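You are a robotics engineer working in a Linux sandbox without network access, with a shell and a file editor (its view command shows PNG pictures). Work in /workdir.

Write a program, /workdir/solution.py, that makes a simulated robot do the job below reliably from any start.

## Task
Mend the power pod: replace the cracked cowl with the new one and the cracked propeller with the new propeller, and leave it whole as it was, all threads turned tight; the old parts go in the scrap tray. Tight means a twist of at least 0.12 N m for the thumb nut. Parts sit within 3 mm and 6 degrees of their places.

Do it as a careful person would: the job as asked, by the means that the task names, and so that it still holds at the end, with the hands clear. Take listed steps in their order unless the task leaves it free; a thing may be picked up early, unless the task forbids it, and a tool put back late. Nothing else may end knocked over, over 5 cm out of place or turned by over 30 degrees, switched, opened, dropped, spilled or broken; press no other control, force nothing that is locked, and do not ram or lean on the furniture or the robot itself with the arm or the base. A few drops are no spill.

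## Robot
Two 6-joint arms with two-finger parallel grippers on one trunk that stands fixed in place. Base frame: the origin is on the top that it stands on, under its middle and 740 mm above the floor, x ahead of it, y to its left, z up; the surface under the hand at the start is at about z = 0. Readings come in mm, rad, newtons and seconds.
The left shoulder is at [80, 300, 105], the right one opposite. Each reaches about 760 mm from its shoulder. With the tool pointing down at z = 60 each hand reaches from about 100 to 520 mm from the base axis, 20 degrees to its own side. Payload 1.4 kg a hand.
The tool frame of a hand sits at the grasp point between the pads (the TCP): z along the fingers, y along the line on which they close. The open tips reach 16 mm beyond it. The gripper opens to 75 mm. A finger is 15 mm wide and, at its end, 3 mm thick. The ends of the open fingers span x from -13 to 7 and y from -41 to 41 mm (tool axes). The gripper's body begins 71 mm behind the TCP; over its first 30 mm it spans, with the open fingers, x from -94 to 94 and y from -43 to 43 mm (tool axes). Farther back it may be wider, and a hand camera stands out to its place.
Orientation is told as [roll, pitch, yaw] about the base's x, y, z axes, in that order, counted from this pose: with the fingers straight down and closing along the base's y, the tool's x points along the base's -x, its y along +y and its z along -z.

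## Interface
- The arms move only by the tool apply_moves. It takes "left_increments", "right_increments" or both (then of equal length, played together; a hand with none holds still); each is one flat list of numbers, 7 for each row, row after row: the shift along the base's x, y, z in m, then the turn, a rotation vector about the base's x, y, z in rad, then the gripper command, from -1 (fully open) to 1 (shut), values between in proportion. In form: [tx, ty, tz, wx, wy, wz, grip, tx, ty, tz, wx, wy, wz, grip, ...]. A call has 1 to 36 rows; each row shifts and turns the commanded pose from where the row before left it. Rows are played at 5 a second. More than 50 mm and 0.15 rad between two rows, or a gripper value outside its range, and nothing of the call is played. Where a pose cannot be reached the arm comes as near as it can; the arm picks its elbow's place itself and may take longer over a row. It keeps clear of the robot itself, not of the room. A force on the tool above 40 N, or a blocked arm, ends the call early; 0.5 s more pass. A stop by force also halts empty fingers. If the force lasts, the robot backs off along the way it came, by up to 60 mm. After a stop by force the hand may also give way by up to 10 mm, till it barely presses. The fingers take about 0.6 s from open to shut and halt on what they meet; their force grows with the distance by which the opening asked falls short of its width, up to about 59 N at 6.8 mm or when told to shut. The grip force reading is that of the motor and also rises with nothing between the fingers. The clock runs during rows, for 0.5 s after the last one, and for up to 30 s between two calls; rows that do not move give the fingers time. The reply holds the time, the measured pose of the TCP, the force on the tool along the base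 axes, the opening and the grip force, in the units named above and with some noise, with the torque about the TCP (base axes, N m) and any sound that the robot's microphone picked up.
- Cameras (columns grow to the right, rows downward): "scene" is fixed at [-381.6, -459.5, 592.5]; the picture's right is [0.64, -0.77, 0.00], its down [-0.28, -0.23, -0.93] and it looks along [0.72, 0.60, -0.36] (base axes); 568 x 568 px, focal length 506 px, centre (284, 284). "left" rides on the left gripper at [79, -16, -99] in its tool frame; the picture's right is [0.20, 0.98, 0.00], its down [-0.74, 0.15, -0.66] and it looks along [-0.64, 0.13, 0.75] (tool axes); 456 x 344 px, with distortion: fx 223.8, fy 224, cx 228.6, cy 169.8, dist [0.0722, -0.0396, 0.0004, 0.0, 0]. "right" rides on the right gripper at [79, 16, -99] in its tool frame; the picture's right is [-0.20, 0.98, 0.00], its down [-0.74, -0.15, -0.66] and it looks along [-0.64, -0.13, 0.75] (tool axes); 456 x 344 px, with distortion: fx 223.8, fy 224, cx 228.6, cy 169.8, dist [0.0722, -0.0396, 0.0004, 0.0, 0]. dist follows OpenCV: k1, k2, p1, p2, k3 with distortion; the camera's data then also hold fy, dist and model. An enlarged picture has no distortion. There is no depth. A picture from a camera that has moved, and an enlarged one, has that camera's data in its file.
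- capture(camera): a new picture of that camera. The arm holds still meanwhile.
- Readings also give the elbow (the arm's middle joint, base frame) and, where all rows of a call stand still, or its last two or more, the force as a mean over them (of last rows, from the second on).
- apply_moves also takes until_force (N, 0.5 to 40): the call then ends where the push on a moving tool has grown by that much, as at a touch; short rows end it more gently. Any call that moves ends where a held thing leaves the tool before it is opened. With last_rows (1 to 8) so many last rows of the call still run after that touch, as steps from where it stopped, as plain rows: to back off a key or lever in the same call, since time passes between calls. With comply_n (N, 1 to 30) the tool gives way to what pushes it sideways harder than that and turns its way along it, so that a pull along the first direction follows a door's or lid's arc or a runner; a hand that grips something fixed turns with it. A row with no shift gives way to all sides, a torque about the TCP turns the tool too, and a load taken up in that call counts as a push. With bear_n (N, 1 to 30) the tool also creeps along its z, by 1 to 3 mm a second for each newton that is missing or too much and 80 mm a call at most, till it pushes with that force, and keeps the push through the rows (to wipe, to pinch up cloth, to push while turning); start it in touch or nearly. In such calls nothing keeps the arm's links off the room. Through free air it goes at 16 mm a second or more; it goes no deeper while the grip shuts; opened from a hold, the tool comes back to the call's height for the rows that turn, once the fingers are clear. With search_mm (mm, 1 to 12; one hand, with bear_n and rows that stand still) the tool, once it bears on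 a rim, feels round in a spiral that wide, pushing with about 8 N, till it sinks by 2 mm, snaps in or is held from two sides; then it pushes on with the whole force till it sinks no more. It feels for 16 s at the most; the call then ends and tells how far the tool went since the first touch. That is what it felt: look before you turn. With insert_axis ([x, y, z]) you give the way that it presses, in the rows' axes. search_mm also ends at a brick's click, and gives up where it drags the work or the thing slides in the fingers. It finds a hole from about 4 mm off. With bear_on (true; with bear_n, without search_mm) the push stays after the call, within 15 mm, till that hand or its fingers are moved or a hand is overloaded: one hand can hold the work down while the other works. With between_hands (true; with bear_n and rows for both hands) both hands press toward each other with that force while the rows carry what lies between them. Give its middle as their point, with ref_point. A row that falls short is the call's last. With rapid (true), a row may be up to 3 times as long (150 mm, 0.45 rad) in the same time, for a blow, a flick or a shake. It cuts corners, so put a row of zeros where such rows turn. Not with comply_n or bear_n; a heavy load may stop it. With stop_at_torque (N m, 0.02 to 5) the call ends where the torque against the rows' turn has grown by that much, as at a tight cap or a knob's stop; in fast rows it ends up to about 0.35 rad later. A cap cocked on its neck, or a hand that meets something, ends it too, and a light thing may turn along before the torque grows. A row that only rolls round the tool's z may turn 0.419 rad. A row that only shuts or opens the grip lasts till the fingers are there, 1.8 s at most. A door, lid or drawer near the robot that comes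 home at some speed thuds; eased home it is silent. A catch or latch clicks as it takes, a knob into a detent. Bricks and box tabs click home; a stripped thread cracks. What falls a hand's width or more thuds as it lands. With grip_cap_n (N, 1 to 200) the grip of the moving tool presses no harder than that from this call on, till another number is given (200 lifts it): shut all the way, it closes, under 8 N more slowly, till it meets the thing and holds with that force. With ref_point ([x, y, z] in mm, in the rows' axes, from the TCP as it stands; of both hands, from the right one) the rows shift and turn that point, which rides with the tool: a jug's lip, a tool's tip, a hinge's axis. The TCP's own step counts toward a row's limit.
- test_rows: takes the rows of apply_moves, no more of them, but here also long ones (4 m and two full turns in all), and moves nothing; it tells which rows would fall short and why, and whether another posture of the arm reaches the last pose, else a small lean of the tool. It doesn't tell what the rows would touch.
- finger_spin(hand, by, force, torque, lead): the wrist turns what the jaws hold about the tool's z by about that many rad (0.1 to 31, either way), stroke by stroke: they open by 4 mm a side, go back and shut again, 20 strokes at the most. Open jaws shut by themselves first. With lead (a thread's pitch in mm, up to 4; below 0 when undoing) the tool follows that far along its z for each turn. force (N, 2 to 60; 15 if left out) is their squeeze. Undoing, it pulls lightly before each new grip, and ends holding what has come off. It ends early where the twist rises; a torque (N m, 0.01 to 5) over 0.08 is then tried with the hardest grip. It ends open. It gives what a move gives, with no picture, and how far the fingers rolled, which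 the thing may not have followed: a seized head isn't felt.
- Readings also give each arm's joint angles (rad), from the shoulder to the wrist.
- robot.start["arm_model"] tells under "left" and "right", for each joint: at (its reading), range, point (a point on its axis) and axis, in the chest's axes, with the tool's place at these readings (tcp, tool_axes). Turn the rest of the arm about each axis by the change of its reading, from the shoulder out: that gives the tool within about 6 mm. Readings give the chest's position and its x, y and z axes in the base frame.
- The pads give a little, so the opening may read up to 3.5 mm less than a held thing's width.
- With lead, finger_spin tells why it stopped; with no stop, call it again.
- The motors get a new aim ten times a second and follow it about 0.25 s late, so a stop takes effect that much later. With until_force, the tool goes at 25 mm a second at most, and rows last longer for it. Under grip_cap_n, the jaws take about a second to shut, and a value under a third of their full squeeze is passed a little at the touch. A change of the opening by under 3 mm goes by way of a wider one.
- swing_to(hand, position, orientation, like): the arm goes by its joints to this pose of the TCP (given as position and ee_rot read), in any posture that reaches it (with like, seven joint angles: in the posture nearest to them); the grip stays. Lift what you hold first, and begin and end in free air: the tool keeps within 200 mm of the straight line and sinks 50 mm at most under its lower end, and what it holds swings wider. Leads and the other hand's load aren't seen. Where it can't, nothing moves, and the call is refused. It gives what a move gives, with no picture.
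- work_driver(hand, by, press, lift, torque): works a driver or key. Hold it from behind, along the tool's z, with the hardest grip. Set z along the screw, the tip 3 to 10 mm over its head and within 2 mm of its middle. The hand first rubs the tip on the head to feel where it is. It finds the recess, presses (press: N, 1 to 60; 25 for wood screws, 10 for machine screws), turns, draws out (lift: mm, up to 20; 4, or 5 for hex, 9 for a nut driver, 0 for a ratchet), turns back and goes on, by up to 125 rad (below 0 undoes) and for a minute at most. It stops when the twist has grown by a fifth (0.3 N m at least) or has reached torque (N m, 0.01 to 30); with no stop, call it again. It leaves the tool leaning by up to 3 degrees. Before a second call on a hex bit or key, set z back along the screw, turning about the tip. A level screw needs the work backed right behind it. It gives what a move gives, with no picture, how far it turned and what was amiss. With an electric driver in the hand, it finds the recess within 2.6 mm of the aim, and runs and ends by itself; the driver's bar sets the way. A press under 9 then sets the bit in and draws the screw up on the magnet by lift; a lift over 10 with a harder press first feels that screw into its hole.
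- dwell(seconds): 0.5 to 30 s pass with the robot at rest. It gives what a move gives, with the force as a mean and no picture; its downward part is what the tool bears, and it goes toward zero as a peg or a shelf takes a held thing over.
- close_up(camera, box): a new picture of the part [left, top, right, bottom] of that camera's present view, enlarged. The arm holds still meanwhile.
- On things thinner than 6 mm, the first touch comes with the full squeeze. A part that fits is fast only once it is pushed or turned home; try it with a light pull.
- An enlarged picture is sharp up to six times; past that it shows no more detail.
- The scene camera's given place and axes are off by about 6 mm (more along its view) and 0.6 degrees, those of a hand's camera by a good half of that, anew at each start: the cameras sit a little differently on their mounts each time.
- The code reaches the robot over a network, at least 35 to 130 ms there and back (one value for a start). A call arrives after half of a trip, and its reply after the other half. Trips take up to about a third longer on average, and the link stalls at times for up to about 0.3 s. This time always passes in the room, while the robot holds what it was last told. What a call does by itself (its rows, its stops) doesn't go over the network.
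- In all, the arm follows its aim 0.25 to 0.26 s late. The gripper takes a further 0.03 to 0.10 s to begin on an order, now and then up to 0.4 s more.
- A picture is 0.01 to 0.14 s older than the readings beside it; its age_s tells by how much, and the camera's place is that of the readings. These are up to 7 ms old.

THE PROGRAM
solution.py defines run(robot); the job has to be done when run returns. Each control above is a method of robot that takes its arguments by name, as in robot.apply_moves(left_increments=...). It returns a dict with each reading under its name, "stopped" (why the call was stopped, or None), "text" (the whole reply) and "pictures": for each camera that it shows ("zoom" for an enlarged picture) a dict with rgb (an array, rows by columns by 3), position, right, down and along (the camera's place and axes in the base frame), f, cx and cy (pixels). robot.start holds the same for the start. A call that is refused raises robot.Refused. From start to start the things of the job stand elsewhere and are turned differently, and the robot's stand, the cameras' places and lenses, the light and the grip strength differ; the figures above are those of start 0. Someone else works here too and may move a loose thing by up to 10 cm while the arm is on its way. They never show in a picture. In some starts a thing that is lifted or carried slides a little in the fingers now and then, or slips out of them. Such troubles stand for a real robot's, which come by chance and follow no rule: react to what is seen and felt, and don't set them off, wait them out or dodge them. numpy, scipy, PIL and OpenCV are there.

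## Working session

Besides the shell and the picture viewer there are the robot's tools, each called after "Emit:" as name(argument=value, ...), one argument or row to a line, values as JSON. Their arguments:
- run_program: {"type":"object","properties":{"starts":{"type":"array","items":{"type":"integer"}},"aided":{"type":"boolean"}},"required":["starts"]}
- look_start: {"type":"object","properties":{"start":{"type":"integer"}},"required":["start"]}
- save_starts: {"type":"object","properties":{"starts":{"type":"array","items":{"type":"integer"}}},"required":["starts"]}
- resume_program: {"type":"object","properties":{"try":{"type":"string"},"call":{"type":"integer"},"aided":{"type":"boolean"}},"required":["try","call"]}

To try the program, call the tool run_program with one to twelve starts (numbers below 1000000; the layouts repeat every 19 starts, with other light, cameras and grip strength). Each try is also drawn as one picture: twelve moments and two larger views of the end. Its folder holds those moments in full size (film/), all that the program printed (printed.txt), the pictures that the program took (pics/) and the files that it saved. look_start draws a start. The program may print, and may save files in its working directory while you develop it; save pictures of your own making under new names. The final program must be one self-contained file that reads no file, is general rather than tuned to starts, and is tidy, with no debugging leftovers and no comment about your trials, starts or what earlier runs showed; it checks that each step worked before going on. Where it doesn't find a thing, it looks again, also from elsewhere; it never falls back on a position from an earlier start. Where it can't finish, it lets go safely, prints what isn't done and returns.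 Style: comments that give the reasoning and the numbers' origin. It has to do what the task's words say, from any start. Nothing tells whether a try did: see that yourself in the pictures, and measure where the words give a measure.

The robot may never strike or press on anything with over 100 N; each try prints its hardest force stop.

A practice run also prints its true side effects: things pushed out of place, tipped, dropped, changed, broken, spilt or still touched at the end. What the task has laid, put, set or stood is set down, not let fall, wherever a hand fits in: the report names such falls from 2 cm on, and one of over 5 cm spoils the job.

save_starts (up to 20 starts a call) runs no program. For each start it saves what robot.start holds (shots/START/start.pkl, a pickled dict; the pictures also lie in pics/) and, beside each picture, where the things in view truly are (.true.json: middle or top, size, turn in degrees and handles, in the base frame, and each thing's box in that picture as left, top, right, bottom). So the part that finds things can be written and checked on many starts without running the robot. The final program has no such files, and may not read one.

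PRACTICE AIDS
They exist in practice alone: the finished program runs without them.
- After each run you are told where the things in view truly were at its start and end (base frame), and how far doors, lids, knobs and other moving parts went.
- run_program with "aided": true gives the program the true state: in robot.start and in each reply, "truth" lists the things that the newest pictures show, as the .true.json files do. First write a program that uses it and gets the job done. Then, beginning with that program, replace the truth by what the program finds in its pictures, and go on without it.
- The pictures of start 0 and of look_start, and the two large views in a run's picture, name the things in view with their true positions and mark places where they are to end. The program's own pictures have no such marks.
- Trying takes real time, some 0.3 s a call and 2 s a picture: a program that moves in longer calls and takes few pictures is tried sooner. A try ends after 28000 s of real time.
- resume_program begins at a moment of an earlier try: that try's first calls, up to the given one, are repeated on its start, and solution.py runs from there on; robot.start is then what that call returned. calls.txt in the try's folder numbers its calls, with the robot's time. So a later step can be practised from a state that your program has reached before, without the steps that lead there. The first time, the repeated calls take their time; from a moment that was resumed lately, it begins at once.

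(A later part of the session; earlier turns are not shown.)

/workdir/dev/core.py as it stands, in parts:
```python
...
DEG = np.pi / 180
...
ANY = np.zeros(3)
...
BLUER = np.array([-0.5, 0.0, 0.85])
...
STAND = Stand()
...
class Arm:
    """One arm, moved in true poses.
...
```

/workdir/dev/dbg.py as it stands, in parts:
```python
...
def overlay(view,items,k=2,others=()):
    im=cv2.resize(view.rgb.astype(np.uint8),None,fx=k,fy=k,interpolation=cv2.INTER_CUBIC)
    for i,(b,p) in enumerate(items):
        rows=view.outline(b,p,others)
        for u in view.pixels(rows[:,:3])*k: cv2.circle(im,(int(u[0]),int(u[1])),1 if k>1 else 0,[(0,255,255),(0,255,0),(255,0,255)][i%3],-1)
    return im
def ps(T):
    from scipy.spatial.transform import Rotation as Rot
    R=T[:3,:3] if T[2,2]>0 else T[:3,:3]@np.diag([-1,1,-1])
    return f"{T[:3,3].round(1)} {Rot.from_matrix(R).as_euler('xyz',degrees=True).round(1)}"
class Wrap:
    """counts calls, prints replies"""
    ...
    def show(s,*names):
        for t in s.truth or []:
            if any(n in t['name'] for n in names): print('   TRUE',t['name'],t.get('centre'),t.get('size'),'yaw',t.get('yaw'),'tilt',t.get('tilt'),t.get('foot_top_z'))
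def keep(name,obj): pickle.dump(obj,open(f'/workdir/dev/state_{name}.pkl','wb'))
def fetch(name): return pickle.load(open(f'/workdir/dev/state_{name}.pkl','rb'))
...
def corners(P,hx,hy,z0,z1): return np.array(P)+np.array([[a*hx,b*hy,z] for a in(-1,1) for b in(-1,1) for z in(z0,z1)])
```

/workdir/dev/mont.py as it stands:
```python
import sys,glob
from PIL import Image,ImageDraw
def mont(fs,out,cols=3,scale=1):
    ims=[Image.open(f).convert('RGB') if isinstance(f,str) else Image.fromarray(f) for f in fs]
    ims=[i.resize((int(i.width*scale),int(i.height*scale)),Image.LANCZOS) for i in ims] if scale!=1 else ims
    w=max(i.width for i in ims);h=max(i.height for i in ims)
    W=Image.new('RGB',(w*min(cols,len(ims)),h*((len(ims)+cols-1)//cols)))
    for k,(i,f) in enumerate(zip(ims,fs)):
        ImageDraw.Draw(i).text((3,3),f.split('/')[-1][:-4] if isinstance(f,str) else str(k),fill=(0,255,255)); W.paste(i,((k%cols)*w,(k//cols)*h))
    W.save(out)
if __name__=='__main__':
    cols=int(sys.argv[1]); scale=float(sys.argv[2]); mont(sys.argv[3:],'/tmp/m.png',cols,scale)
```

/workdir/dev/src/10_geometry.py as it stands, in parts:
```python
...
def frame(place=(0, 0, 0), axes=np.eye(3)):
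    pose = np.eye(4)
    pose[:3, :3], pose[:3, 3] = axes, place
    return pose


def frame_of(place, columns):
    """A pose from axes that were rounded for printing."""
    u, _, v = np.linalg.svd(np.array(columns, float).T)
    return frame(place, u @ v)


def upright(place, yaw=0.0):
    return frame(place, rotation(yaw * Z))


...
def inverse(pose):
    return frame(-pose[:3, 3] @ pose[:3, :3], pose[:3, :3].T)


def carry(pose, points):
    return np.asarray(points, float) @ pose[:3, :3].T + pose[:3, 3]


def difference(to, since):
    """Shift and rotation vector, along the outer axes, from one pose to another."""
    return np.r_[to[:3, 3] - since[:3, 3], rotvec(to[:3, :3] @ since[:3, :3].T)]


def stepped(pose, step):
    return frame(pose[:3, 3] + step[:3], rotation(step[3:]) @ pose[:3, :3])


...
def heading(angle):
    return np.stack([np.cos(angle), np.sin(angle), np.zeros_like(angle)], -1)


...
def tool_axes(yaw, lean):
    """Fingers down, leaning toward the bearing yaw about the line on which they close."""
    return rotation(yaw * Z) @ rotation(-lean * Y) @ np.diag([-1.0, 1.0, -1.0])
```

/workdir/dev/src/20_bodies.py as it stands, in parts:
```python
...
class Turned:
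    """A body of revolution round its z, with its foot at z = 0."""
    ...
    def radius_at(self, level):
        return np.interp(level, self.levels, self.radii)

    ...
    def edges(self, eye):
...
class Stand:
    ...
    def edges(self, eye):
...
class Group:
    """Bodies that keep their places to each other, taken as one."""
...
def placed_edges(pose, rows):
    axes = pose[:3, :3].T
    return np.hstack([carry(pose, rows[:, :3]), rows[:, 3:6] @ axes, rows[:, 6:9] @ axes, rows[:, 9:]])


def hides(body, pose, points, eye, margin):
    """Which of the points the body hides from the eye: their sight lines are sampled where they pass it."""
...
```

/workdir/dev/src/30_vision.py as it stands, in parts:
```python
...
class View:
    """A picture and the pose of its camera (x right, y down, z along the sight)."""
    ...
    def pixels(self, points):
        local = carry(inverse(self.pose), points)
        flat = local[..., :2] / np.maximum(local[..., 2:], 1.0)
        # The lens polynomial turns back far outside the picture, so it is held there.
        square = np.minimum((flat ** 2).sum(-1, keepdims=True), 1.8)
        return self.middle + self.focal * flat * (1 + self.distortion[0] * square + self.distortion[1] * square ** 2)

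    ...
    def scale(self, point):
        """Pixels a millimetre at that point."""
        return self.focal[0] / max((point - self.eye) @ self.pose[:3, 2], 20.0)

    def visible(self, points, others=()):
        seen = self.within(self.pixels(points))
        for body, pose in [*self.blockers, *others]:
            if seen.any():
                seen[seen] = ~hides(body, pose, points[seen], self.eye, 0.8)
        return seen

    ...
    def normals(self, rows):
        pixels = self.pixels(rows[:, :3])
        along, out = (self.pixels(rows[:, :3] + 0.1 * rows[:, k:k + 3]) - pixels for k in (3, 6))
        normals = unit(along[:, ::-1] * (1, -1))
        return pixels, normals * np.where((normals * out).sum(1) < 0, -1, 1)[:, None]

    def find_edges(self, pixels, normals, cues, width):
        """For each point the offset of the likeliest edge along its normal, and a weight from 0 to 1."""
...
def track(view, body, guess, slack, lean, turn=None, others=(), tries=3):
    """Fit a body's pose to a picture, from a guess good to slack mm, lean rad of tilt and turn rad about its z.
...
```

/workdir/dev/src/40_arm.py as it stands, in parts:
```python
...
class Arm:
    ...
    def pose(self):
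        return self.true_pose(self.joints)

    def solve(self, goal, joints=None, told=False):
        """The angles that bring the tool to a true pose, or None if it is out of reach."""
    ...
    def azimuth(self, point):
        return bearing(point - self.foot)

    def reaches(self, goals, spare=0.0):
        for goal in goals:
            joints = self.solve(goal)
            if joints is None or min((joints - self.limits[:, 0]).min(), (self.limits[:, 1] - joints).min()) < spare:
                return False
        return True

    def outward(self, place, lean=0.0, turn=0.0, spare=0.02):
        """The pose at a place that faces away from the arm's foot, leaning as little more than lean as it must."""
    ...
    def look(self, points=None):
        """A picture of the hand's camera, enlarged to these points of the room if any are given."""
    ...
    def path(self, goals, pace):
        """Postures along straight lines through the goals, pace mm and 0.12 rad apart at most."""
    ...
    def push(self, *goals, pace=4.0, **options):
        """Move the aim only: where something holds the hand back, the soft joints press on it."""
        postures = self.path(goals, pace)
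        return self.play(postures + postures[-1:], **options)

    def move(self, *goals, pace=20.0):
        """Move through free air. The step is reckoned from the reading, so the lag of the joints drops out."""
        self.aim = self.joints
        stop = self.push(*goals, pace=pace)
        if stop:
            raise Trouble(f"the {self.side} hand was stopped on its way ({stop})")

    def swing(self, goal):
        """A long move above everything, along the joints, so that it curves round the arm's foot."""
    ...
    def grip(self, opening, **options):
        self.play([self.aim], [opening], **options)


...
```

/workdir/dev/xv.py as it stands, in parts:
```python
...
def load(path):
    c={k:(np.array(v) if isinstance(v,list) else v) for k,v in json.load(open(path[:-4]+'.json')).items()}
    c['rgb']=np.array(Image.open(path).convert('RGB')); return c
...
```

```bash
cd /workdir
cat > solution.py <<'EOF'
import sys; sys.path.insert(0,'/workdir/dev')
from dbg import *
import time
def run(robot):
    arm,stand,sc,z=fetch('e'); rb=arm.robot=Wrap(robot,95,False)
    P=stand[:3,3]; pics=[]; views=[]; e=heading(arm.azimuth(P))
    def snap(pts,tag):
        v=arm.look(pts); v.tag=tag; v.tool=arm.pose; views.append(v); pics.append(v.rgb)
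    def inhand(tag,r=22,z0=-5,z1=25): snap(carry(arm.pose,corners([0,0,0],r,r,z0,z1)),tag)
    def park(Q,h,turn=0,op=None,lean=0):
        Q=np.array(Q,float); arm.swing(arm.outward(Q+Z*155,lean,turn)); arm.move(arm.outward(Q+Z*(h+12),lean,turn)); arm.push(arm.outward(Q+Z*(h-1.5),lean,turn),pace=4)
        arm.grip(op or arm.gap+14); arm.move(arm.outward(Q+Z*(h+45),lean,turn)); snap(corners(Q,25,25,0,25),'table'); arm.move(arm.outward(Q+Z*155,0,turn))
    def lift(h,to,turn,op,lean=0):
        arm.swing(arm.outward(P+Z*158,lean,turn)); arm.grip(op); snap(corners(P,26,26,h-25,130),'pod')
        g=arm.outward(P+Z*h,lean,turn); arm.move(g,pace=8); arm.move(g); arm.grip(0); print('grip',arm.gap,ps(arm.pose))
        arm.push(arm.outward(P+Z*to,lean,turn),pace=4); print(ps(arm.pose),arm.force)
    arm.push(arm.outward(P+Z*155,0,100*DEG),pace=3); print(ps(arm.pose),arm.force); inhand('nut')
    park([230,320,0],16.5); rb.show('nut')
    lift(124.5,155,0,36); inhand('washer'); park([230,270,0],16.5); rb.show('washer')
    lift(116.5,155,90*DEG,30); inhand('prop',40); 
    T=np.array([470,100,0.]); arm.swing(arm.outward(T+Z*130,0,90*DEG)); 
    g=arm.outward(T+Z*40); g=frame(T+Z*40,tool_axes(-8*DEG+90*DEG,0)); arm.move(g); arm.push(frame(-Z*19)@g); arm.grip(40); arm.move(frame(Z*60)@g); snap(corners(T,60,100,0,20),'tray'); rb.show('cracked prop')
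    arm.move(arm.outward(arm.pose[:3,3]*[1,1,0]+Z*160))
    lift(107.5,150,0,62); inhand('backplate',30); park([240,205,0],16.5); rb.show('backpl')
    lift(75,172,0,75,10*DEG); inhand('cowl',40,-30,45)
    T=np.array([490,205,0.]); arm.swing(arm.outward(T+Z*150,25*DEG)); arm.move(arm.outward(T+Z*60,10*DEG)); arm.push(arm.outward(T+Z*41,10*DEG)); arm.grip(75); arm.move(arm.outward(T+Z*120,15*DEG)); rb.show('cracked cowl')
    for i,(back,zz,lean,turn) in enumerate([(60,165,0,0),(80,110,0,0),(20,160,0,60)]):
        if i==0: arm.move(arm.outward(T+Z*170)); arm.swing(arm.outward(P-back*e+Z*zz,lean*DEG,turn*DEG))
        else: arm.move(arm.outward(P-back*e+Z*(zz),lean*DEG,turn*DEG)) if i==1 else arm.move(arm.outward(P-80*e+Z*165),arm.outward(P-back*e+Z*(zz),lean*DEG,turn*DEG))
        snap(corners(P,30,30,36,130),'motor'); snap(corners(P,8,8,100,130),'shaft')
    rb.show('motor','shaft')
    keep('f',(arm,stand,sc)); print('calls',rb.n); pickle.dump(views,open('views.pkl','wb'))
    mont([p.astype(np.uint8) for p in pics],'m.png',4,0.8)
EOF
```

```text
(no output)
```

Emit:
resume_program(
  try="014_start1",
  call=95,
  aided=true,
)

```text
start 1: the program ran to its end; ended at 312 s after 77 calls; force stops 0; side effects: none; picture: runs/015_start1/film.png
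truly, at the start (base frame, mm): new cowl middle [417.0, 441.0, 26.0], turned -155.0 degrees; spinner backplate middle [367.0, 305.0, 95.0], turned -90.0 degrees; new propeller middle [253.0, 534.0, 20.0], turned -77.0 degrees; spinner cone middle [367.0, 305.0, 124.0], turned -90.0 degrees; cracked cowl middle [367.0, 305.0, 62.0], turned -90.0 degrees; cracked propeller middle [367.0, 305.0, 103.0], turned -90.0 degrees; scrap top [483.0, 133.0, 4.0], turned -98.0 degrees; red plug middle [434.0, -275.0, 6.0], turned -90.0 degrees; orange plug middle [430.0, -330.0, 6.0], turned -90.0 degrees; red plug middle [434.0, -215.0, 6.0], turned -90.0 degrees; red lead middle [313.0, -245.0, 3.0]; black plug middle [434.0, -160.0, 6.0], turned -90.0 degrees; scrap tray middle [483.0, 133.0, 15.0], turned -98.0 degrees; black lead middle [313.0, -130.0, 3.0]; black plug middle [434.0, -100.0, 6.0], turned -90.0 degrees; leaflet middle [657.0, 460.0, 133.0], turned -93.0 degrees
truly, at the end (base frame, mm): new cowl middle [417.0, 441.0, 26.0], turned -155.0 degrees; spinner backplate middle [236.0, 202.0, 4.0], turned -121.0 degrees; new propeller middle [253.0, 534.0, 20.0], turned -77.0 degrees; thick washer middle [226.0, 268.0, 3.0], turned -101.0 degrees; thumb nut middle [228.0, 321.0, 6.0], turned -170.0 degrees; spinner cone middle [228.0, 382.0, 25.0], turned -66.0 degrees; cracked cowl middle [571.0, 134.0, 33.0], turned -28.0 degrees; cracked propeller middle [466.0, 96.0, 24.0], turned -96.0 degrees; red plug middle [434.0, -275.0, 6.0], turned -90.0 degrees; orange plug middle [430.0, -330.0, 6.0], turned -90.0 degrees; red plug middle [434.0, -215.0, 6.0], turned -90.0 degrees; red lead middle [313.0, -245.0, 3.0]; black plug middle [434.0, -160.0, 6.0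], turned -90.0 degrees; black lead middle [313.0, -130.0, 3.0]; black plug middle [434.0, -100.0, 6.0], turned -90.0 degrees; scrap tray middle [483.0, 134.0, 15.0], turned -98.0 degrees
[368.3 304.8 155.2] [  0.3  -0.1 100.4] [-2.2 -0.2 -2. ]
   TRUE thumb nut [228.0, 321.0, 6.0] [22.0, 22.0, 11.0] yaw -170.0 tilt 0 [0.0, 11.0]
grip 21.6 [366.4 305.5 124.3] [-0.   0.2  1.1]
[369.6 304.2 150.9] [-0.  -0.1  1. ] [-1.6 -0.3 -1.2]
   TRUE thick washer [226.0, 268.0, 3.0] [23.0, 23.0, 6.0] yaw -101.0 tilt 0 [0.0, 6.0]
grip 16.6 [367.1 304.5 115.8] [ 0.1  0.1 91. ]
[367.5 305.4 153.6] [-0.3  0.1 91.1] [-1.8 -0.3 -1.3]
   TRUE cracked propeller [468.0, 94.0, 25.0] [196.0, 19.0, 9.0] yaw -98.0 tilt 25 [-2.0, 52.0]
grip 44.5 [366.9 305.4 107.6] [-0.1 -0.1  1. ]
[369.3 305.3 149.4] [-0.1 -0.5  1. ] [-2.1 -0.1 -1.4]
   TRUE spinner backplate [236.0, 202.0, 4.0] [46.0, 46.0, 8.0] yaw -121.0 tilt 0 [0.0, 8.0]
grip 56.3 [367.1 304.7  74.7] [-0.1 -9.9  1.1]
[367.6 305.  170.2] [ -0.1 -10.1   1.2] [-1.5  0.3 -2.7]
   TRUE cracked cowl [489.0, 195.0, 53.0] [57.0, 57.0, 51.0] yaw -104.0 tilt 18 [19.0, 87.0]
calls 172
```

View /workdir/runs/015_start1/m.png

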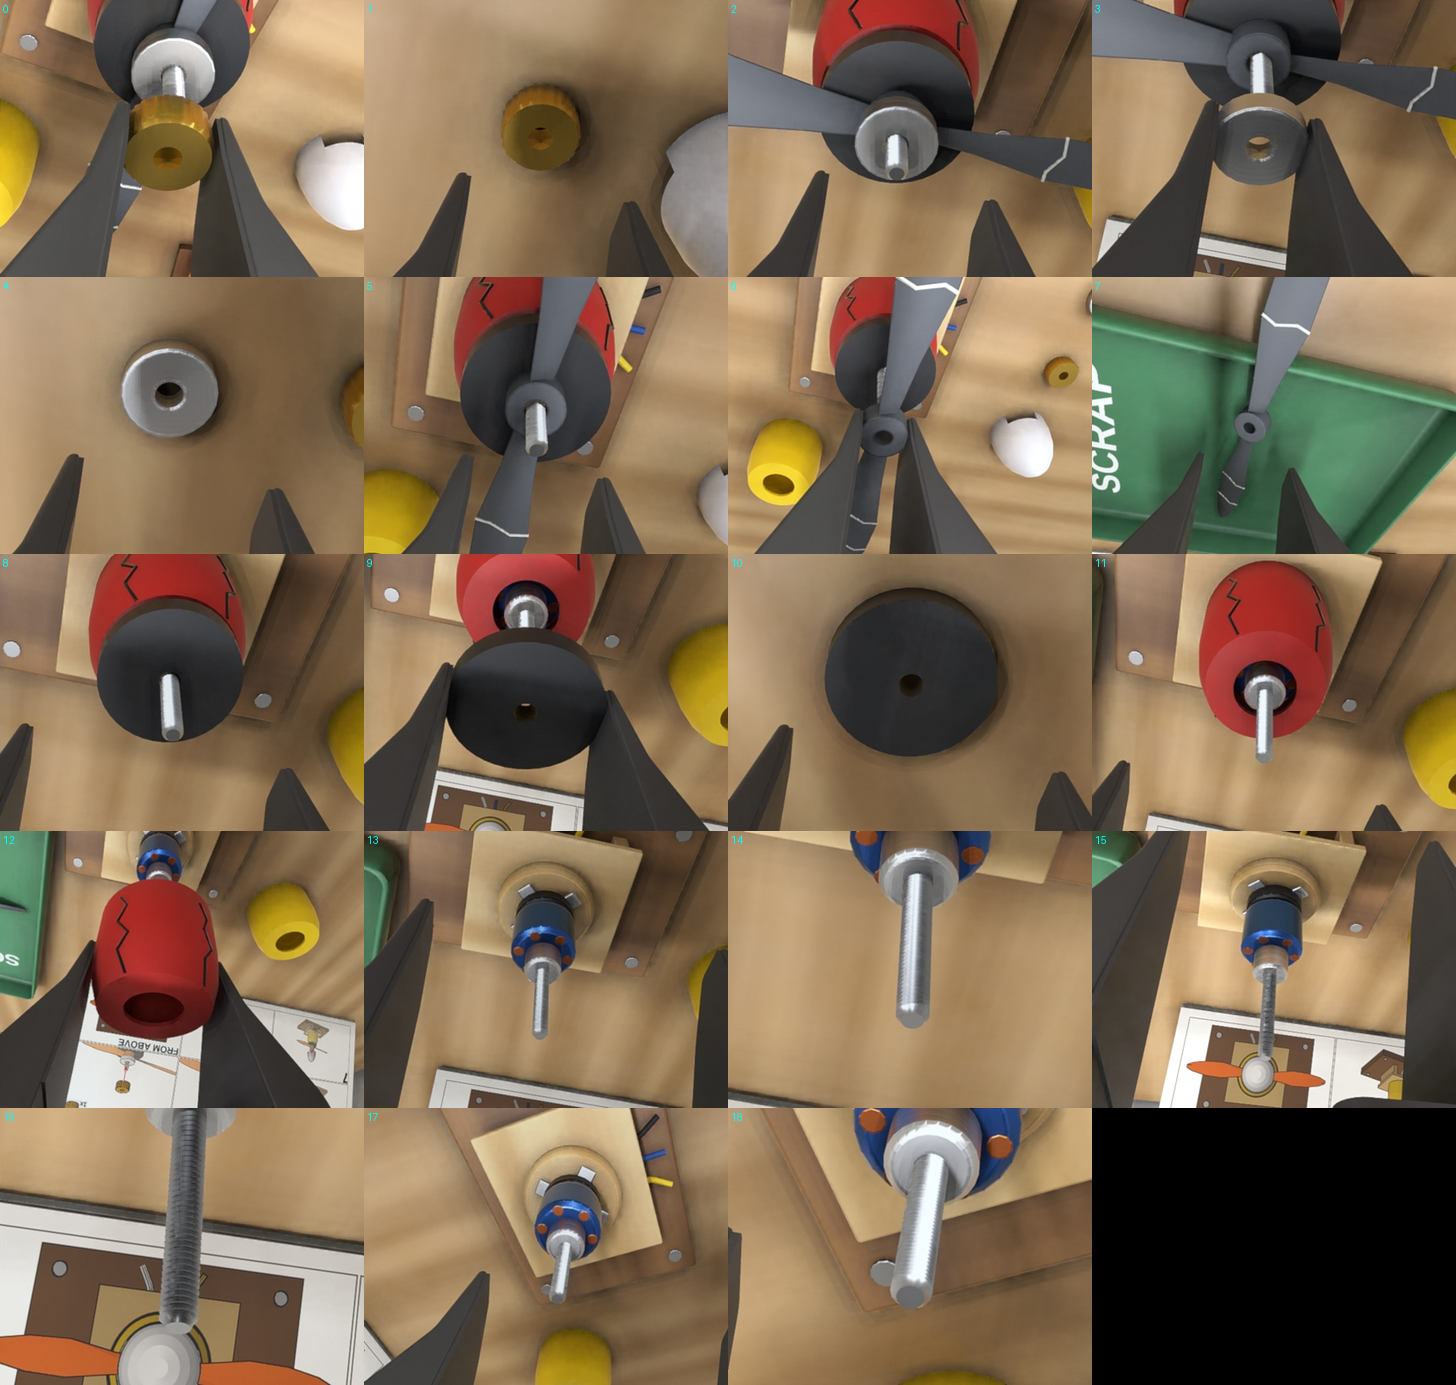

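```bash
cd /workdir
cat > dev/meas.py <<'EOF'
from dbg import *
def fit_params(make,p0,cases,free=None,rounds=(5,3,2.5,2,2),sig=None,verbose=True):
    """make(p)->body ; cases: list of [view,pose,(pos sd, rot sd)]"""
    names=list(p0); p=dict(p0); free=free or names; guesses=[c[1].copy() for c in cases]
    for width in rounds:
        n=len(free)+6*len(cases); H=np.zeros((n,n)); g=np.zeros(n); tot=0; res=[]
        for ci,c in enumerate(cases):
            v,pose=c[0],c[1]; eye=carry(inverse(pose),v.eye); body=make(p)
            rows=placed_edges(pose,body.edges(eye))
            ok=v.visible(rows[:,:3])&~hides(body,pose,rows[:,:3],v.eye,-0.3)
            px,nm=v.normals(rows); w_=width*max(1,v.scale(pose[:3,3])/4); off,w=v.find_edges(px,nm,rows[:,9:],w_); w=w*ok
            w=w/(1+(off/(w_/2))**2)**2/max(1,v.scale(pose[:3,3])/4)**2
            J=np.zeros((len(rows),n))
            for k,nme in enumerate(free):
                for d in (1e-3,-1e-3):
                    r2=placed_edges(pose,make({**p,nme:p[nme]+d}).edges(eye))
                    if len(r2)==len(rows): J[:,k]=((v.pixels(r2[:,:3])-px)*nm).sum(1)/d; break
            pull=np.stack([((v.pixels(rows[:,:3]+0.1*a)-px)*nm).sum(1)/0.1 for a in (X,Y,Z)],1)
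            s=slice(len(free)+6*ci,len(free)+6*ci+6); J[:,s]=np.hstack([pull,np.cross(rows[:,:3]-pose[:3,3],pull)])
            H+=J.T@(w[:,None]*J); g+=J.T@(w*off)
            sd=c[2]; pr=np.diag(1/np.r_[np.ones(3)*sd[0],np.ones(3)*sd[1]*DEG]**2); H[s,s]+=pr; g[s]-=pr@difference(pose,guesses[ci])
            res.append(round(float((abs(off[ok])<max(1,0.2*v.scale(pose[:3,3])))[w[ok]>0.02].sum()/max(ok.sum(),1)),2))
        for k,nme in enumerate(free): H[k,k]+=1/3**2; g[k]-=(p[nme]-p0[nme])/9
        d=np.linalg.solve(H,g); C=np.linalg.inv(H)
        for k,nme in enumerate(free): p[nme]+=d[k]
        for ci,c in enumerate(cases): c[1]=stepped(c[1],d[len(free)+6*ci:len(free)+6*ci+6])
    if verbose: print({k:f'{p[k]:.2f}±{np.sqrt(C[i,i]):.2f}' for i,k in enumerate(free)},res)
    return p
EOF
cat > /tmp/a.py <<'EOF'
import sys; sys.path.insert(0,'/workdir/dev')
from meas import *
V=pickle.load(open('/workdir/runs/015_start1/views.pkl','rb')); stand=upright([367,305,0])
def make(p):
    T=lambda r,z0,z1,cue=ANY:(Turned('x',[(0,r),(z1-z0,r)],cue),frame(Z*z0))
    return Group([(STAND,frame()),T(p['rs'],36,p['zs']),T(p['rm'],p['zm0'],p['zm1'],BLUER),T(p['rc'],p['zm1'],p['zc']),(Turned('s',[(0,p['r']),(p['zt']-p['ch']-91,p['r']),(p['zt']-91,p['rt'])],BLUER),frame(Z*91))])
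p=dict(rs=26,zs=40,rm=14,zm0=52,zm1=78,rc=7.5,zc=91,r=3,zt=128,ch=1.2,rt=2)
cases=[]
for i in (13,15,17):
    f=track(V[i],STAND,stand,3,0.5*DEG,0.5*DEG); print(ps(f.pose),f.share); cases.append([V[i],f.pose,(1,0.3)])
mont([overlay(c[0],[(make(p),c[1])],2)[30:600,200:650] for c in cases],'/tmp/m.png',3)
EOF
python3 /tmp/a.py
```

```text
[366.5 305.6   0.1] [0.2 0.  0.1] 0.8229804677014863
[367.7 304.8  -0.1] [ 0. -0.  0.] 0.8262286853545308
[366.4 305.7  -0. ] [0.1 0.2 0.2] 0.7955052744631274
```

View /tmp/m.png

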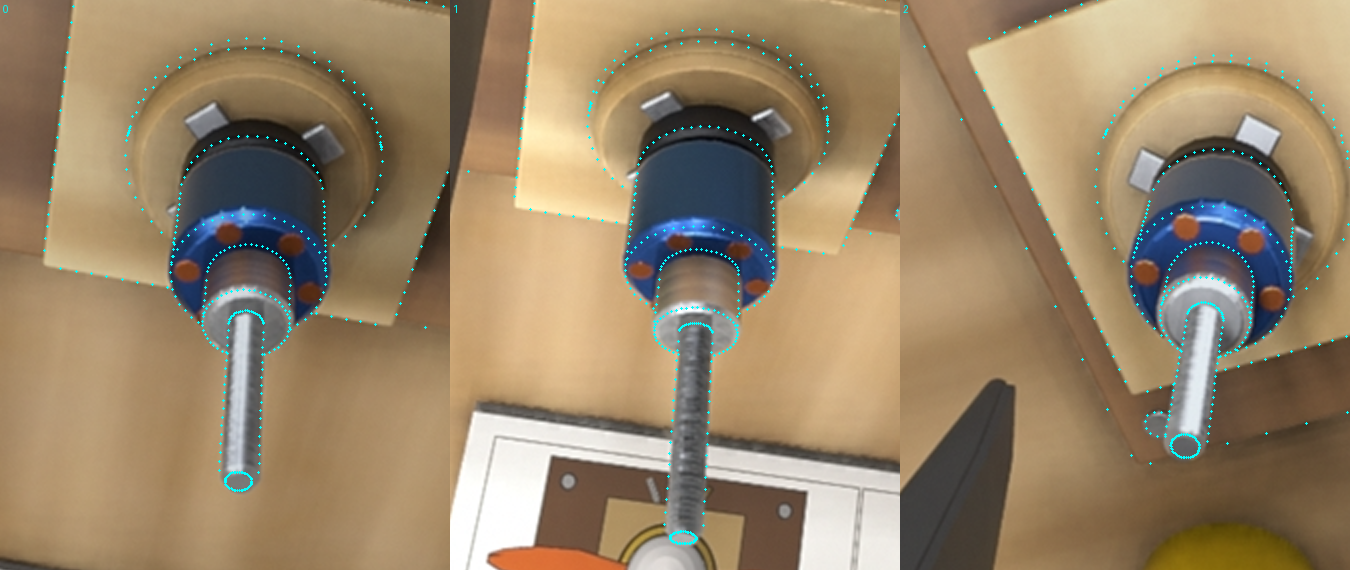

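```bash
cd /workdir; cat > /tmp/a.py <<'EOF'
import sys; sys.path.insert(0,'/workdir/dev')
from meas import *
V=pickle.load(open('/workdir/runs/015_start1/views.pkl','rb')); stand=upright([367,305,0])
def make(p):
    T=lambda r,z0,z1,cue=ANY:(Turned('x',[(0,r),(z1-z0,r)],cue),frame(Z*z0))
    return Group([(STAND,frame()),T(p['rs'],36,p['zs']),T(p['rm'],p['zm0'],p['zm1'],BLUER),T(p['rc'],p['zm1'],p['zc']),(Turned('s',[(0,p['r']),(p['zt']-p['ch']-91,p['r']),(p['zt']-91,p['rt'])],BLUER),frame(Z*91))])
p=dict(rs=24.5,zs=41,rm=14,zm0=54,zm1=78,rc=7.5,zc=91,r=3,zt=129,ch=1.2,rt=2)
cases=[]
for i in (13,15,17):
    f=track(V[i],STAND,stand,3,0.5*DEG,0.5*DEG); cases.append([V[i],f.pose,(1,0.3)])
p=fit_params(make,p,cases)
for c in cases: print(ps(c[1]))
c2=[[V[i+1],c[1].copy(),(0.15,0.05)] for i,c in zip((13,15,17),cases)]
p=fit_params(make,p,c2,free=['rc','zc','r','zt','ch','rt'])
ims=[overlay(c[0],[(make(p),c[1])],2)[:688,250:650] for c in c2]
mont(ims,'/tmp/m.png',3)
EOF
python3 /tmp/a.py
```

```text
{'rs': '24.81±0.07', 'zs': '40.00±0.21', 'rm': '14.63±0.06', 'zm0': '56.29±0.21', 'zm1': '78.02±0.23', 'rc': '7.90±0.04', 'zc': '89.88±0.17', 'r': '2.92±0.06', 'zt': '128.11±0.18', 'ch': '1.20±3.00', 'rt': '2.09±0.05'} [0.69, 0.63, 0.65]
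[366.5 305.6   0.2] [0.  0.1 0.1]
[367.7 304.7   0. ] [-0.   0.1  0. ]
[366.3 305.6   0.2] [-0.   0.3  0.2]
{'rc': '7.99±0.02', 'zc': '89.97±0.11', 'r': '2.94±0.03', 'zt': '128.24±0.10', 'ch': '1.20±3.00', 'rt': '1.98±0.02'} [0.61, 0.63, 0.7]
```

View /tmp/m.png

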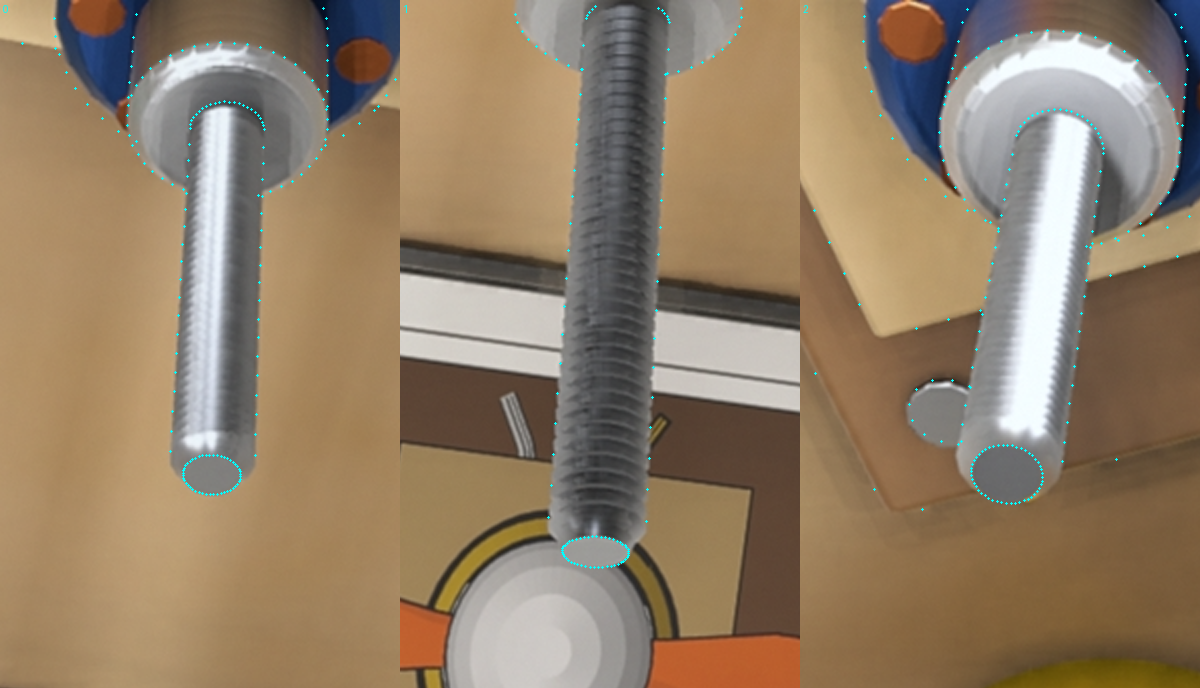

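```bash
cd /workdir; cat > /tmp/a.py <<'EOF'
import sys; sys.path.insert(0,'/workdir/dev')
from meas import *
V=pickle.load(open('/workdir/runs/015_start1/views.pkl','rb')); stand=upright([367,305,0])
ims=[]
for nm,r,h,it,ih,Q,dz in (('nut',11,11,1,0,(228,321),16.5),('washer',11.5,6,4,3,(226,268),16.5),('bp',23,8,10,9,(236,202),16.5)):
    make=lambda p:Turned(nm,[(0,p['r']),(p['h'],p['r'])],ANY,bore=2*p['b'])
    p=dict(r=r,h=h,b=3.3)
    f=track(V[it],make(p),upright([*Q,0]),4,0.3*DEG)
    T=V[ih].tool; f2=track(V[ih],make(p),upright(T[:3,3]-Z*dz),4,2*DEG)
    cases=[[V[it],f.pose,(1,0.3)],[V[ih],f2.pose,(1,2)]]
    p=fit_params(make,p,cases,free=['h','b']); print(ps(cases[0][1]),ps(inverse(T)@cases[1][1]))
    for c in cases:
        u=c[0].pixels(carry(c[1],Z*h/2))*2; im=overlay(c[0],[(make(p),c[1])],2); x,y=int(np.clip(u[0]-200,0,500)),int(np.clip(u[1]-200,0,280)); ims.append(im[y:y+400,x:x+400])
mont(ims[::2]+ims[1::2],'/tmp/m.png',3)
EOF
python3 /tmp/a.py
```

```text
{'h': '10.37±0.20', 'b': '3.56±0.07'} [0.51, 0.89]
[229.9 321.4  -3.9] [ 0. -0. -0.] [-3.6  0.7 20.2] [  3.9  -1.7 100.5]
{'h': '5.85±0.17', 'b': '3.27±0.05'} [0.74, 0.86]
[227.  269.3  -0.7] [ 0. -0.  0.] [-1.2  0.1 15.6] [-0.5 -0.6  1. ]
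{'h': '7.99±0.17', 'b': '3.27±0.05'} [0.97, 0.89]
[236.7 203.6   0.6] [-0.1  0.2 -0. ] [-1.6  0.2 15.7] [-0.9 -0.2  1. ]
```

View /tmp/m.png

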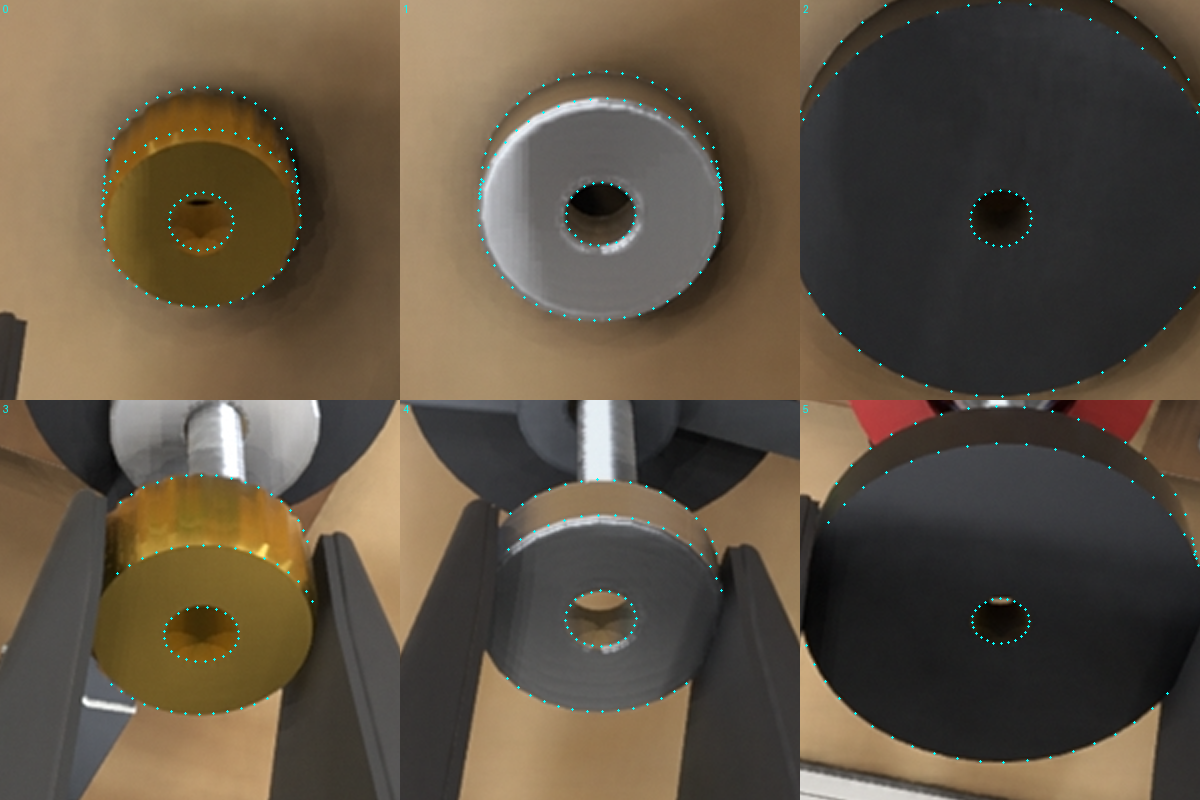

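```bash
cd /workdir; cat > /tmp/a.py <<'EOF'
import json,glob,numpy as np,pickle
for s in range(19):
    D={}
    for k in range(s,160,19):
        for f in glob.glob(f'shots/{k}/pics/*.true.json'):
            for t in json.load(open(f))['things']:
                if k==s or t['name']=='leaflet': D.setdefault(t['name'],t)
    st=pickle.load(open(f'shots/{s}/start.pkl','rb'))
    o=f'{s:2d} '
    for n in('new cowl','new propeller','scrap tray','leaflet'):
        t=D.get(n)
        if t:
            c=np.array(t['centre'][:2]); d=c-(60,300); o+=f"| {n[:3]}{n[4]} {c[0]:4.0f},{c[1]:4.0f} y{t['yaw']:4.0f} r{np.hypot(*d):3.0f} az{np.degrees(np.arctan2(d[1],d[0])):3.0f} " if n!='leaflet' else f"| L {c[0]:.0f},{c[1]:.0f} {t['yaw']:.0f}"
        else: o+='| '+n+' ?'
    print(o, np.round(st['right_position']).astype(int), sorted(set(D)-{'new cowl','new propeller','scrap tray','leaflet','scrap','spinner cone','spinner backplate','cracked cowl','cracked propeller','propeller rest','red plug','black plug','orange plug','red lead','black lead'}))
EOF
python3 /tmp/a.py; python3 dev/mont.py 5 0.5 $(for s in 0 2 3 5 8 11 13 15 16 18; do echo shots/$s/pics/000_scene.png; done)
```

```text
 0 | newc  375, 544 y -18 r398 az 38 | newp  254, 390 y -63 r214 az 25 | scrp  460, 107 y -91 r444 az-26 | leaflet ? [ 398 -296  119] []
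 1 | newc  417, 441 y-155 r384 az 22 | newp  253, 534 y -77 r303 az 50 | scrp  483, 133 y -98 r455 az-22 | L 657,460 -93 [ 398 -296  125] []
 2 | newc  313, 605 y -71 r396 az 50 | newp  430, 502 y -90 r422 az 29 | scrp  373, 104 y -97 r369 az-32 | leaflet ? [ 398 -296  119] []
 3 | newc  409, 413 y -55 r367 az 18 | newp  357, 554 y-128 r391 az 41 | scrp  402, 112 y-113 r390 az-29 | L 624,468 -89 [ 400 -296  125] []
 4 | new cowl ?| newp  342, 523 y-109 r360 az 38 | scrp  458,  98 y -91 r446 az-27 | L 612,419 -92 [ 399 -296  119] []
 5 | newc  229,  68 y -41 r287 az-54 | newp  232, 280 y -73 r173 az -7 | scrp  261,-240 y -93 r576 az-70 | L 532,209 -99 [ 398 -297  127] []
 6 | newc  378, 476 y  68 r363 az 29 | newp  248, 444 y-114 r237 az 37 | scrp  296, 142 y-104 r284 az-34 | L 590,379 -91 [ 400 -296  116] []
 7 | newc  429, 411 y -46 r385 az 17 | newp  213, 448 y-101 r213 az 44 | scrp  337, 127 y-115 r327 az-32 | leaflet ? [ 399 -297  119] []
 8 | newc  369, 439 y  21 r339 az 24 | newp  211, 425 y -65 r196 az 40 | scrap tray ?| L 628,385 -90 [ 399 -297  119] ['wiring chart']
 9 | newc  377, 411 y-103 r336 az 19 | newp  214, 495 y -63 r248 az 52 | scrp  388, 106 y -87 r381 az-31 | L 631,427 -86 [ 396 -296  126] []
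10 | newc  253, 505 y  21 r282 az 47 | newp  413, 542 y -68 r428 az 34 | scrp  367,  76 y -89 r380 az-36 | L 639,508 -92 [ 399 -296  119] []
11 | newc  421, 177 y  29 r381 az-19 | newp  169, 185 y -82 r158 az-47 | scrp  412,-228 y -87 r635 az-56 | L 616,135 -90 [ 400 -297  117] []
12 | newc  380, 541 y -22 r401 az 37 | newp  210, 493 y -82 r244 az 52 | scrp  334, 134 y -78 r320 az-31 | L 621,396 -98 [ 398 -296  119] []
13 | newc  493, 418 y  83 r449 az 15 | newp  310, 446 y-121 r290 az 30 | scrp  398,  99 y -90 r393 az-31 | leaflet ? [ 399 -296  119] []
14 | newc  330, 566 y  44 r379 az 45 | newp  202, 483 y-117 r232 az 52 | scrp  330, 135 y -79 r316 az-31 | L 630,369 -90 [ 398 -297  119] []
15 | newc  228, 103 y 145 r259 az-50 | newp  265, 308 y -63 r205 az  2 | scrp  418,-213 y -96 r626 az-55 | L 536,123 -98 [ 399 -297  119] []
16 | newc  171, 159 y  32 r179 az-52 | newp  314, 237 y -76 r262 az-14 | scrp  440,-196 y -82 r625 az-53 | L 539,141 -93 [ 398 -296  118] []
17 | newc  134, 106 y  39 r208 az-69 | newp  299, 303 y-106 r239 az  1 | scrp  390,-194 y -77 r594 az-56 | L 539,200 -104 [ 395 -297  124] []
18 | newc  318, 161 y 104 r293 az-28 | newp  191, 164 y -62 r189 az-46 | scrp  417,-208 y -84 r621 az-55 | L 555,127 -87 [ 401 -296  117] []
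```

View /tmp/m.png

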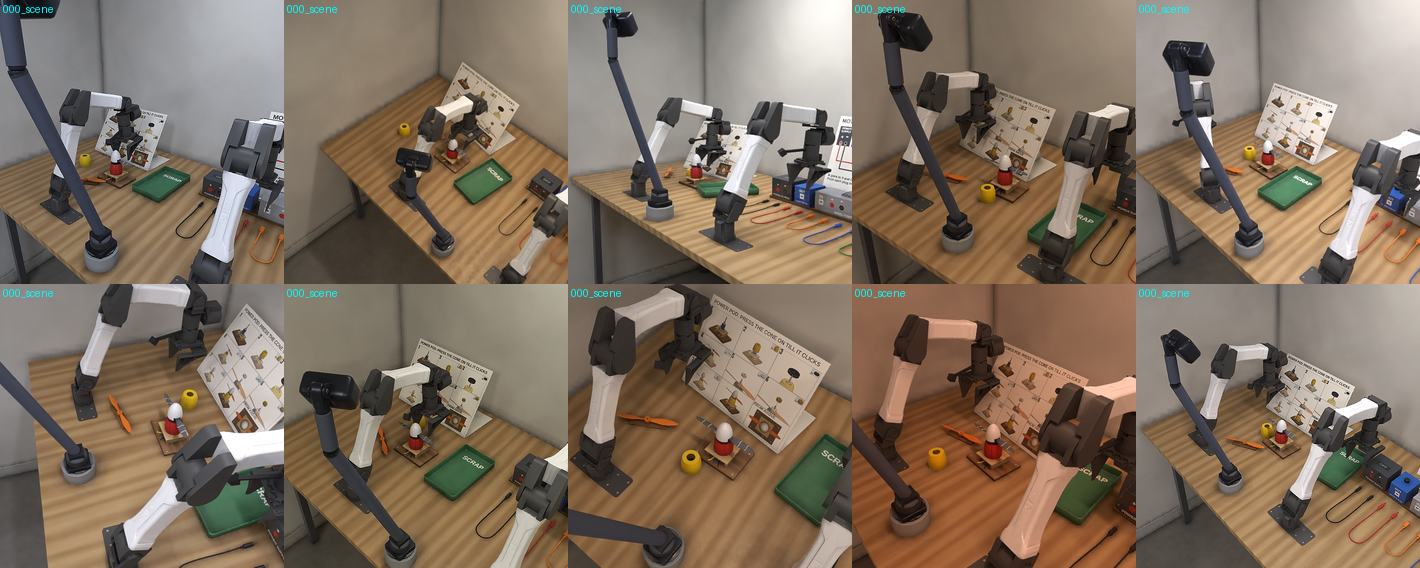

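```bash
cd /workdir; cat > /tmp/a.py <<'EOF'
import sys; sys.path.insert(0,'/workdir/dev')
from dbg import *
ims=[]
for s,side in((15,'left'),(3,'right'),(11,'left'),(5,'left')):
    st=pickle.load(open(f'/workdir/shots/{s}/start.pkl','rb')); v=View(st['pictures']['scene'])
    m=st['arm_model'][side]; T=frame_of(np.array(m['tcp'])+st['chest position'],m['tool_axes'])
    c=v.pixels(carry(T,[0,0,-80])); h=150*v.scale(T[:3,3]); k=340/(2*h)
    im=cv2.warpAffine(v.rgb.astype(np.uint8),np.array([[k,0,-k*(c[0]-h)],[0,k,-k*(c[1]-h)]]),(340,340),flags=cv2.INTER_CUBIC)
    im=(255*(im/255.)**0.6).astype(np.uint8).copy()
    for hx,hy,col in((94,43,(255,0,0)),(43,94,(0,255,0))):
        p=(v.pixels(carry(T,[(hx,hy,-71),(hx,-hy,-71),(-hx,-hy,-71),(-hx,hy,-71)]))-(c-h))*k
        cv2.polylines(im,[p.astype(np.int32)],True,col,1)
    p=(v.pixels(carry(T,[79,0,-99]))-(c-h))*k; cv2.circle(im,(int(p[0]),int(p[1])),3,(0,255,255),-1)
    ims.append(im)
mont(ims,'/tmp/m.png',4)
class R: start=pickle.load(open('/workdir/shots/1/start.pkl','rb'))
arm=Arm(R,'left')
for z in(20,45,100):
    print(z,[(l,max([r for r in range(300,760,5) if arm.reaches([frame([60+r,300,z],tool_axes(0,l*DEG))])],default=0)) for l in(0,10,15,20,25,30,35,40,50)])
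print(arm.points,arm.axes,arm.limits,arm.first_tool)
EOF
python3 /tmp/a.py
```

```text
20 [(0, 460), (10, 505), (15, 530), (20, 550), (25, 575), (30, 595), (35, 615), (40, 640), (50, 680)]
45 [(0, 450), (10, 500), (15, 520), (20, 540), (25, 565), (30, 585), (35, 610), (40, 630), (50, 675)]
100 [(0, 405), (10, 470), (15, 495), (20, 515), (25, 540), (30, 565), (35, 590), (40, 610), (50, 655)]
[[ 59.9 299.8  64. ]
 [ 79.9 299.6 104.9]
 [195.4 298.9 342.3]
 [446.7 297.2 363.3]
 [484.8 296.9 288.6]
 [444.6 297.  254.1]] [[ 0.    0.   -1.  ]
 [ 0.01  1.    0.  ]
 [ 0.01  1.    0.  ]
 [ 0.01  1.    0.  ]
 [ 1.   -0.01 -0.02]
 [ 0.02  0.01  1.  ]] [[-2.55  2.99]
 [-1.51  2.03]
 [ 0.06  3.02]
 [-1.51  1.51]
 [ 0.06  3.08]
 [-2.03  2.03]] [[ -1.    -0.    -0.02 398.2 ]
 [ -0.     1.    -0.01 296.  ]
 [  0.02  -0.01  -1.   123.9 ]
 [  0.     0.     0.     1.  ]]
```

View /tmp/m.png

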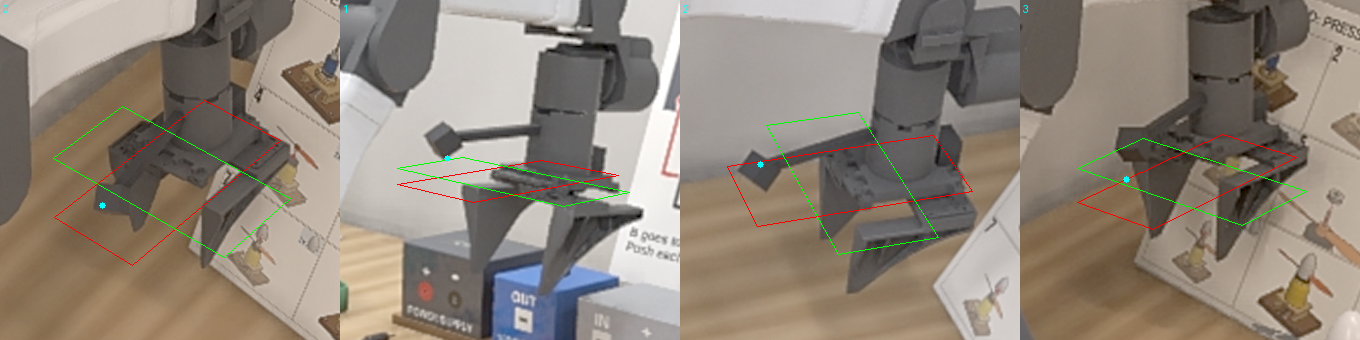

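```bash
cd /workdir; cat > /tmp/a.py <<'EOF'
import sys; sys.path.insert(0,'/workdir/dev')
from meas import *
V9=pickle.load(open('/workdir/runs/009_start1/views.pkl','rb'))
V15=pickle.load(open('/workdir/runs/015_start1/views.pkl','rb')); V11=pickle.load(open('/workdir/runs/011_start1/views.pkl','rb')); stand=upright([367,305,0])
CL=[0,10,20,28,35,41,46,51]; KL=[0,8,15,22,29,35,40,44,47,49,50]
def cowl(p): return Turned('c',[(z,p[f'c{z}']) for z in CL],REDDER,bore=2*p['b'])
def cone(p): return Turned('k',[(z,p[f'k{z}']) for z in KL],BLUER,rims=False)
p={f'c{z}':OLD_COWL.radius_at(z) for z in CL}; p['b']=12
p.update({f'k{z}':22.8*np.sqrt(max(1-(z/50.2)**2.3,0)) for z in KL})
mk=lambda p:Group([(STAND,frame()),(cowl(p),frame(Z*36)),(BACKPLATE,frame(Z*91)),(cone(p),frame(Z*99))])
cases=[[v,f.pose,(1,0.3)] for v,f in V9]
p=fit_params(mk,p,cases,free=[k for k in p if k not in('b','c51','k50')],rounds=(4,3,3,2,2,2))
mk2=lambda p:Group([(STAND,frame()),(cowl(p),frame(Z*36))])
f=track(V15[11],mk2(p),stand,3,.5*DEG,.5*DEG); c2=[[V15[11],f.pose,(1,.3)]]
p=fit_params(mk2,p,c2,free=['b','c51','c46'])
v=V15[12]; f=track(v,cowl(p),upright([367,305,131]),5,2*DEG); print(ps(f.pose),f.share)
mont([overlay(cases[2][0],[(mk(p),cases[2][1])],2)[150:,250:650],overlay(c2[0][0],[(mk2(p),c2[0][1])],2)[:538,200:650],overlay(v,[(cowl(p),f.pose)],2)[:538,170:620]],'/tmp/m.png',3)
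EOF
python3 /tmp/a.py
```

```text
{'c0': '28.30±0.06', 'c10': '28.41±0.10', 'c20': '28.40±0.11', 'c28': '28.27±0.12', 'c35': '27.42±0.12', 'c41': '26.67±0.15', 'c46': '25.02±0.21', 'k0': '21.53±0.38', 'k8': '22.94±0.20', 'k15': '22.03±0.12', 'k22': '21.10±0.13', 'k29': '19.10±0.12', 'k35': '16.81±0.13', 'k40': '13.70±0.18', 'k44': '11.19±0.27', 'k47': '7.81±0.54', 'k49': '5.67±0.78'} [0.88, 0.85, 0.86, 0.63, 0.77, 0.87]
{'b': '12.37±0.08', 'c51': '23.49±0.07', 'c46': '24.92±0.22'} [0.89]
[368.5 305.  133.2] [0.  0.2 0. ] 0.8261191347994834
```

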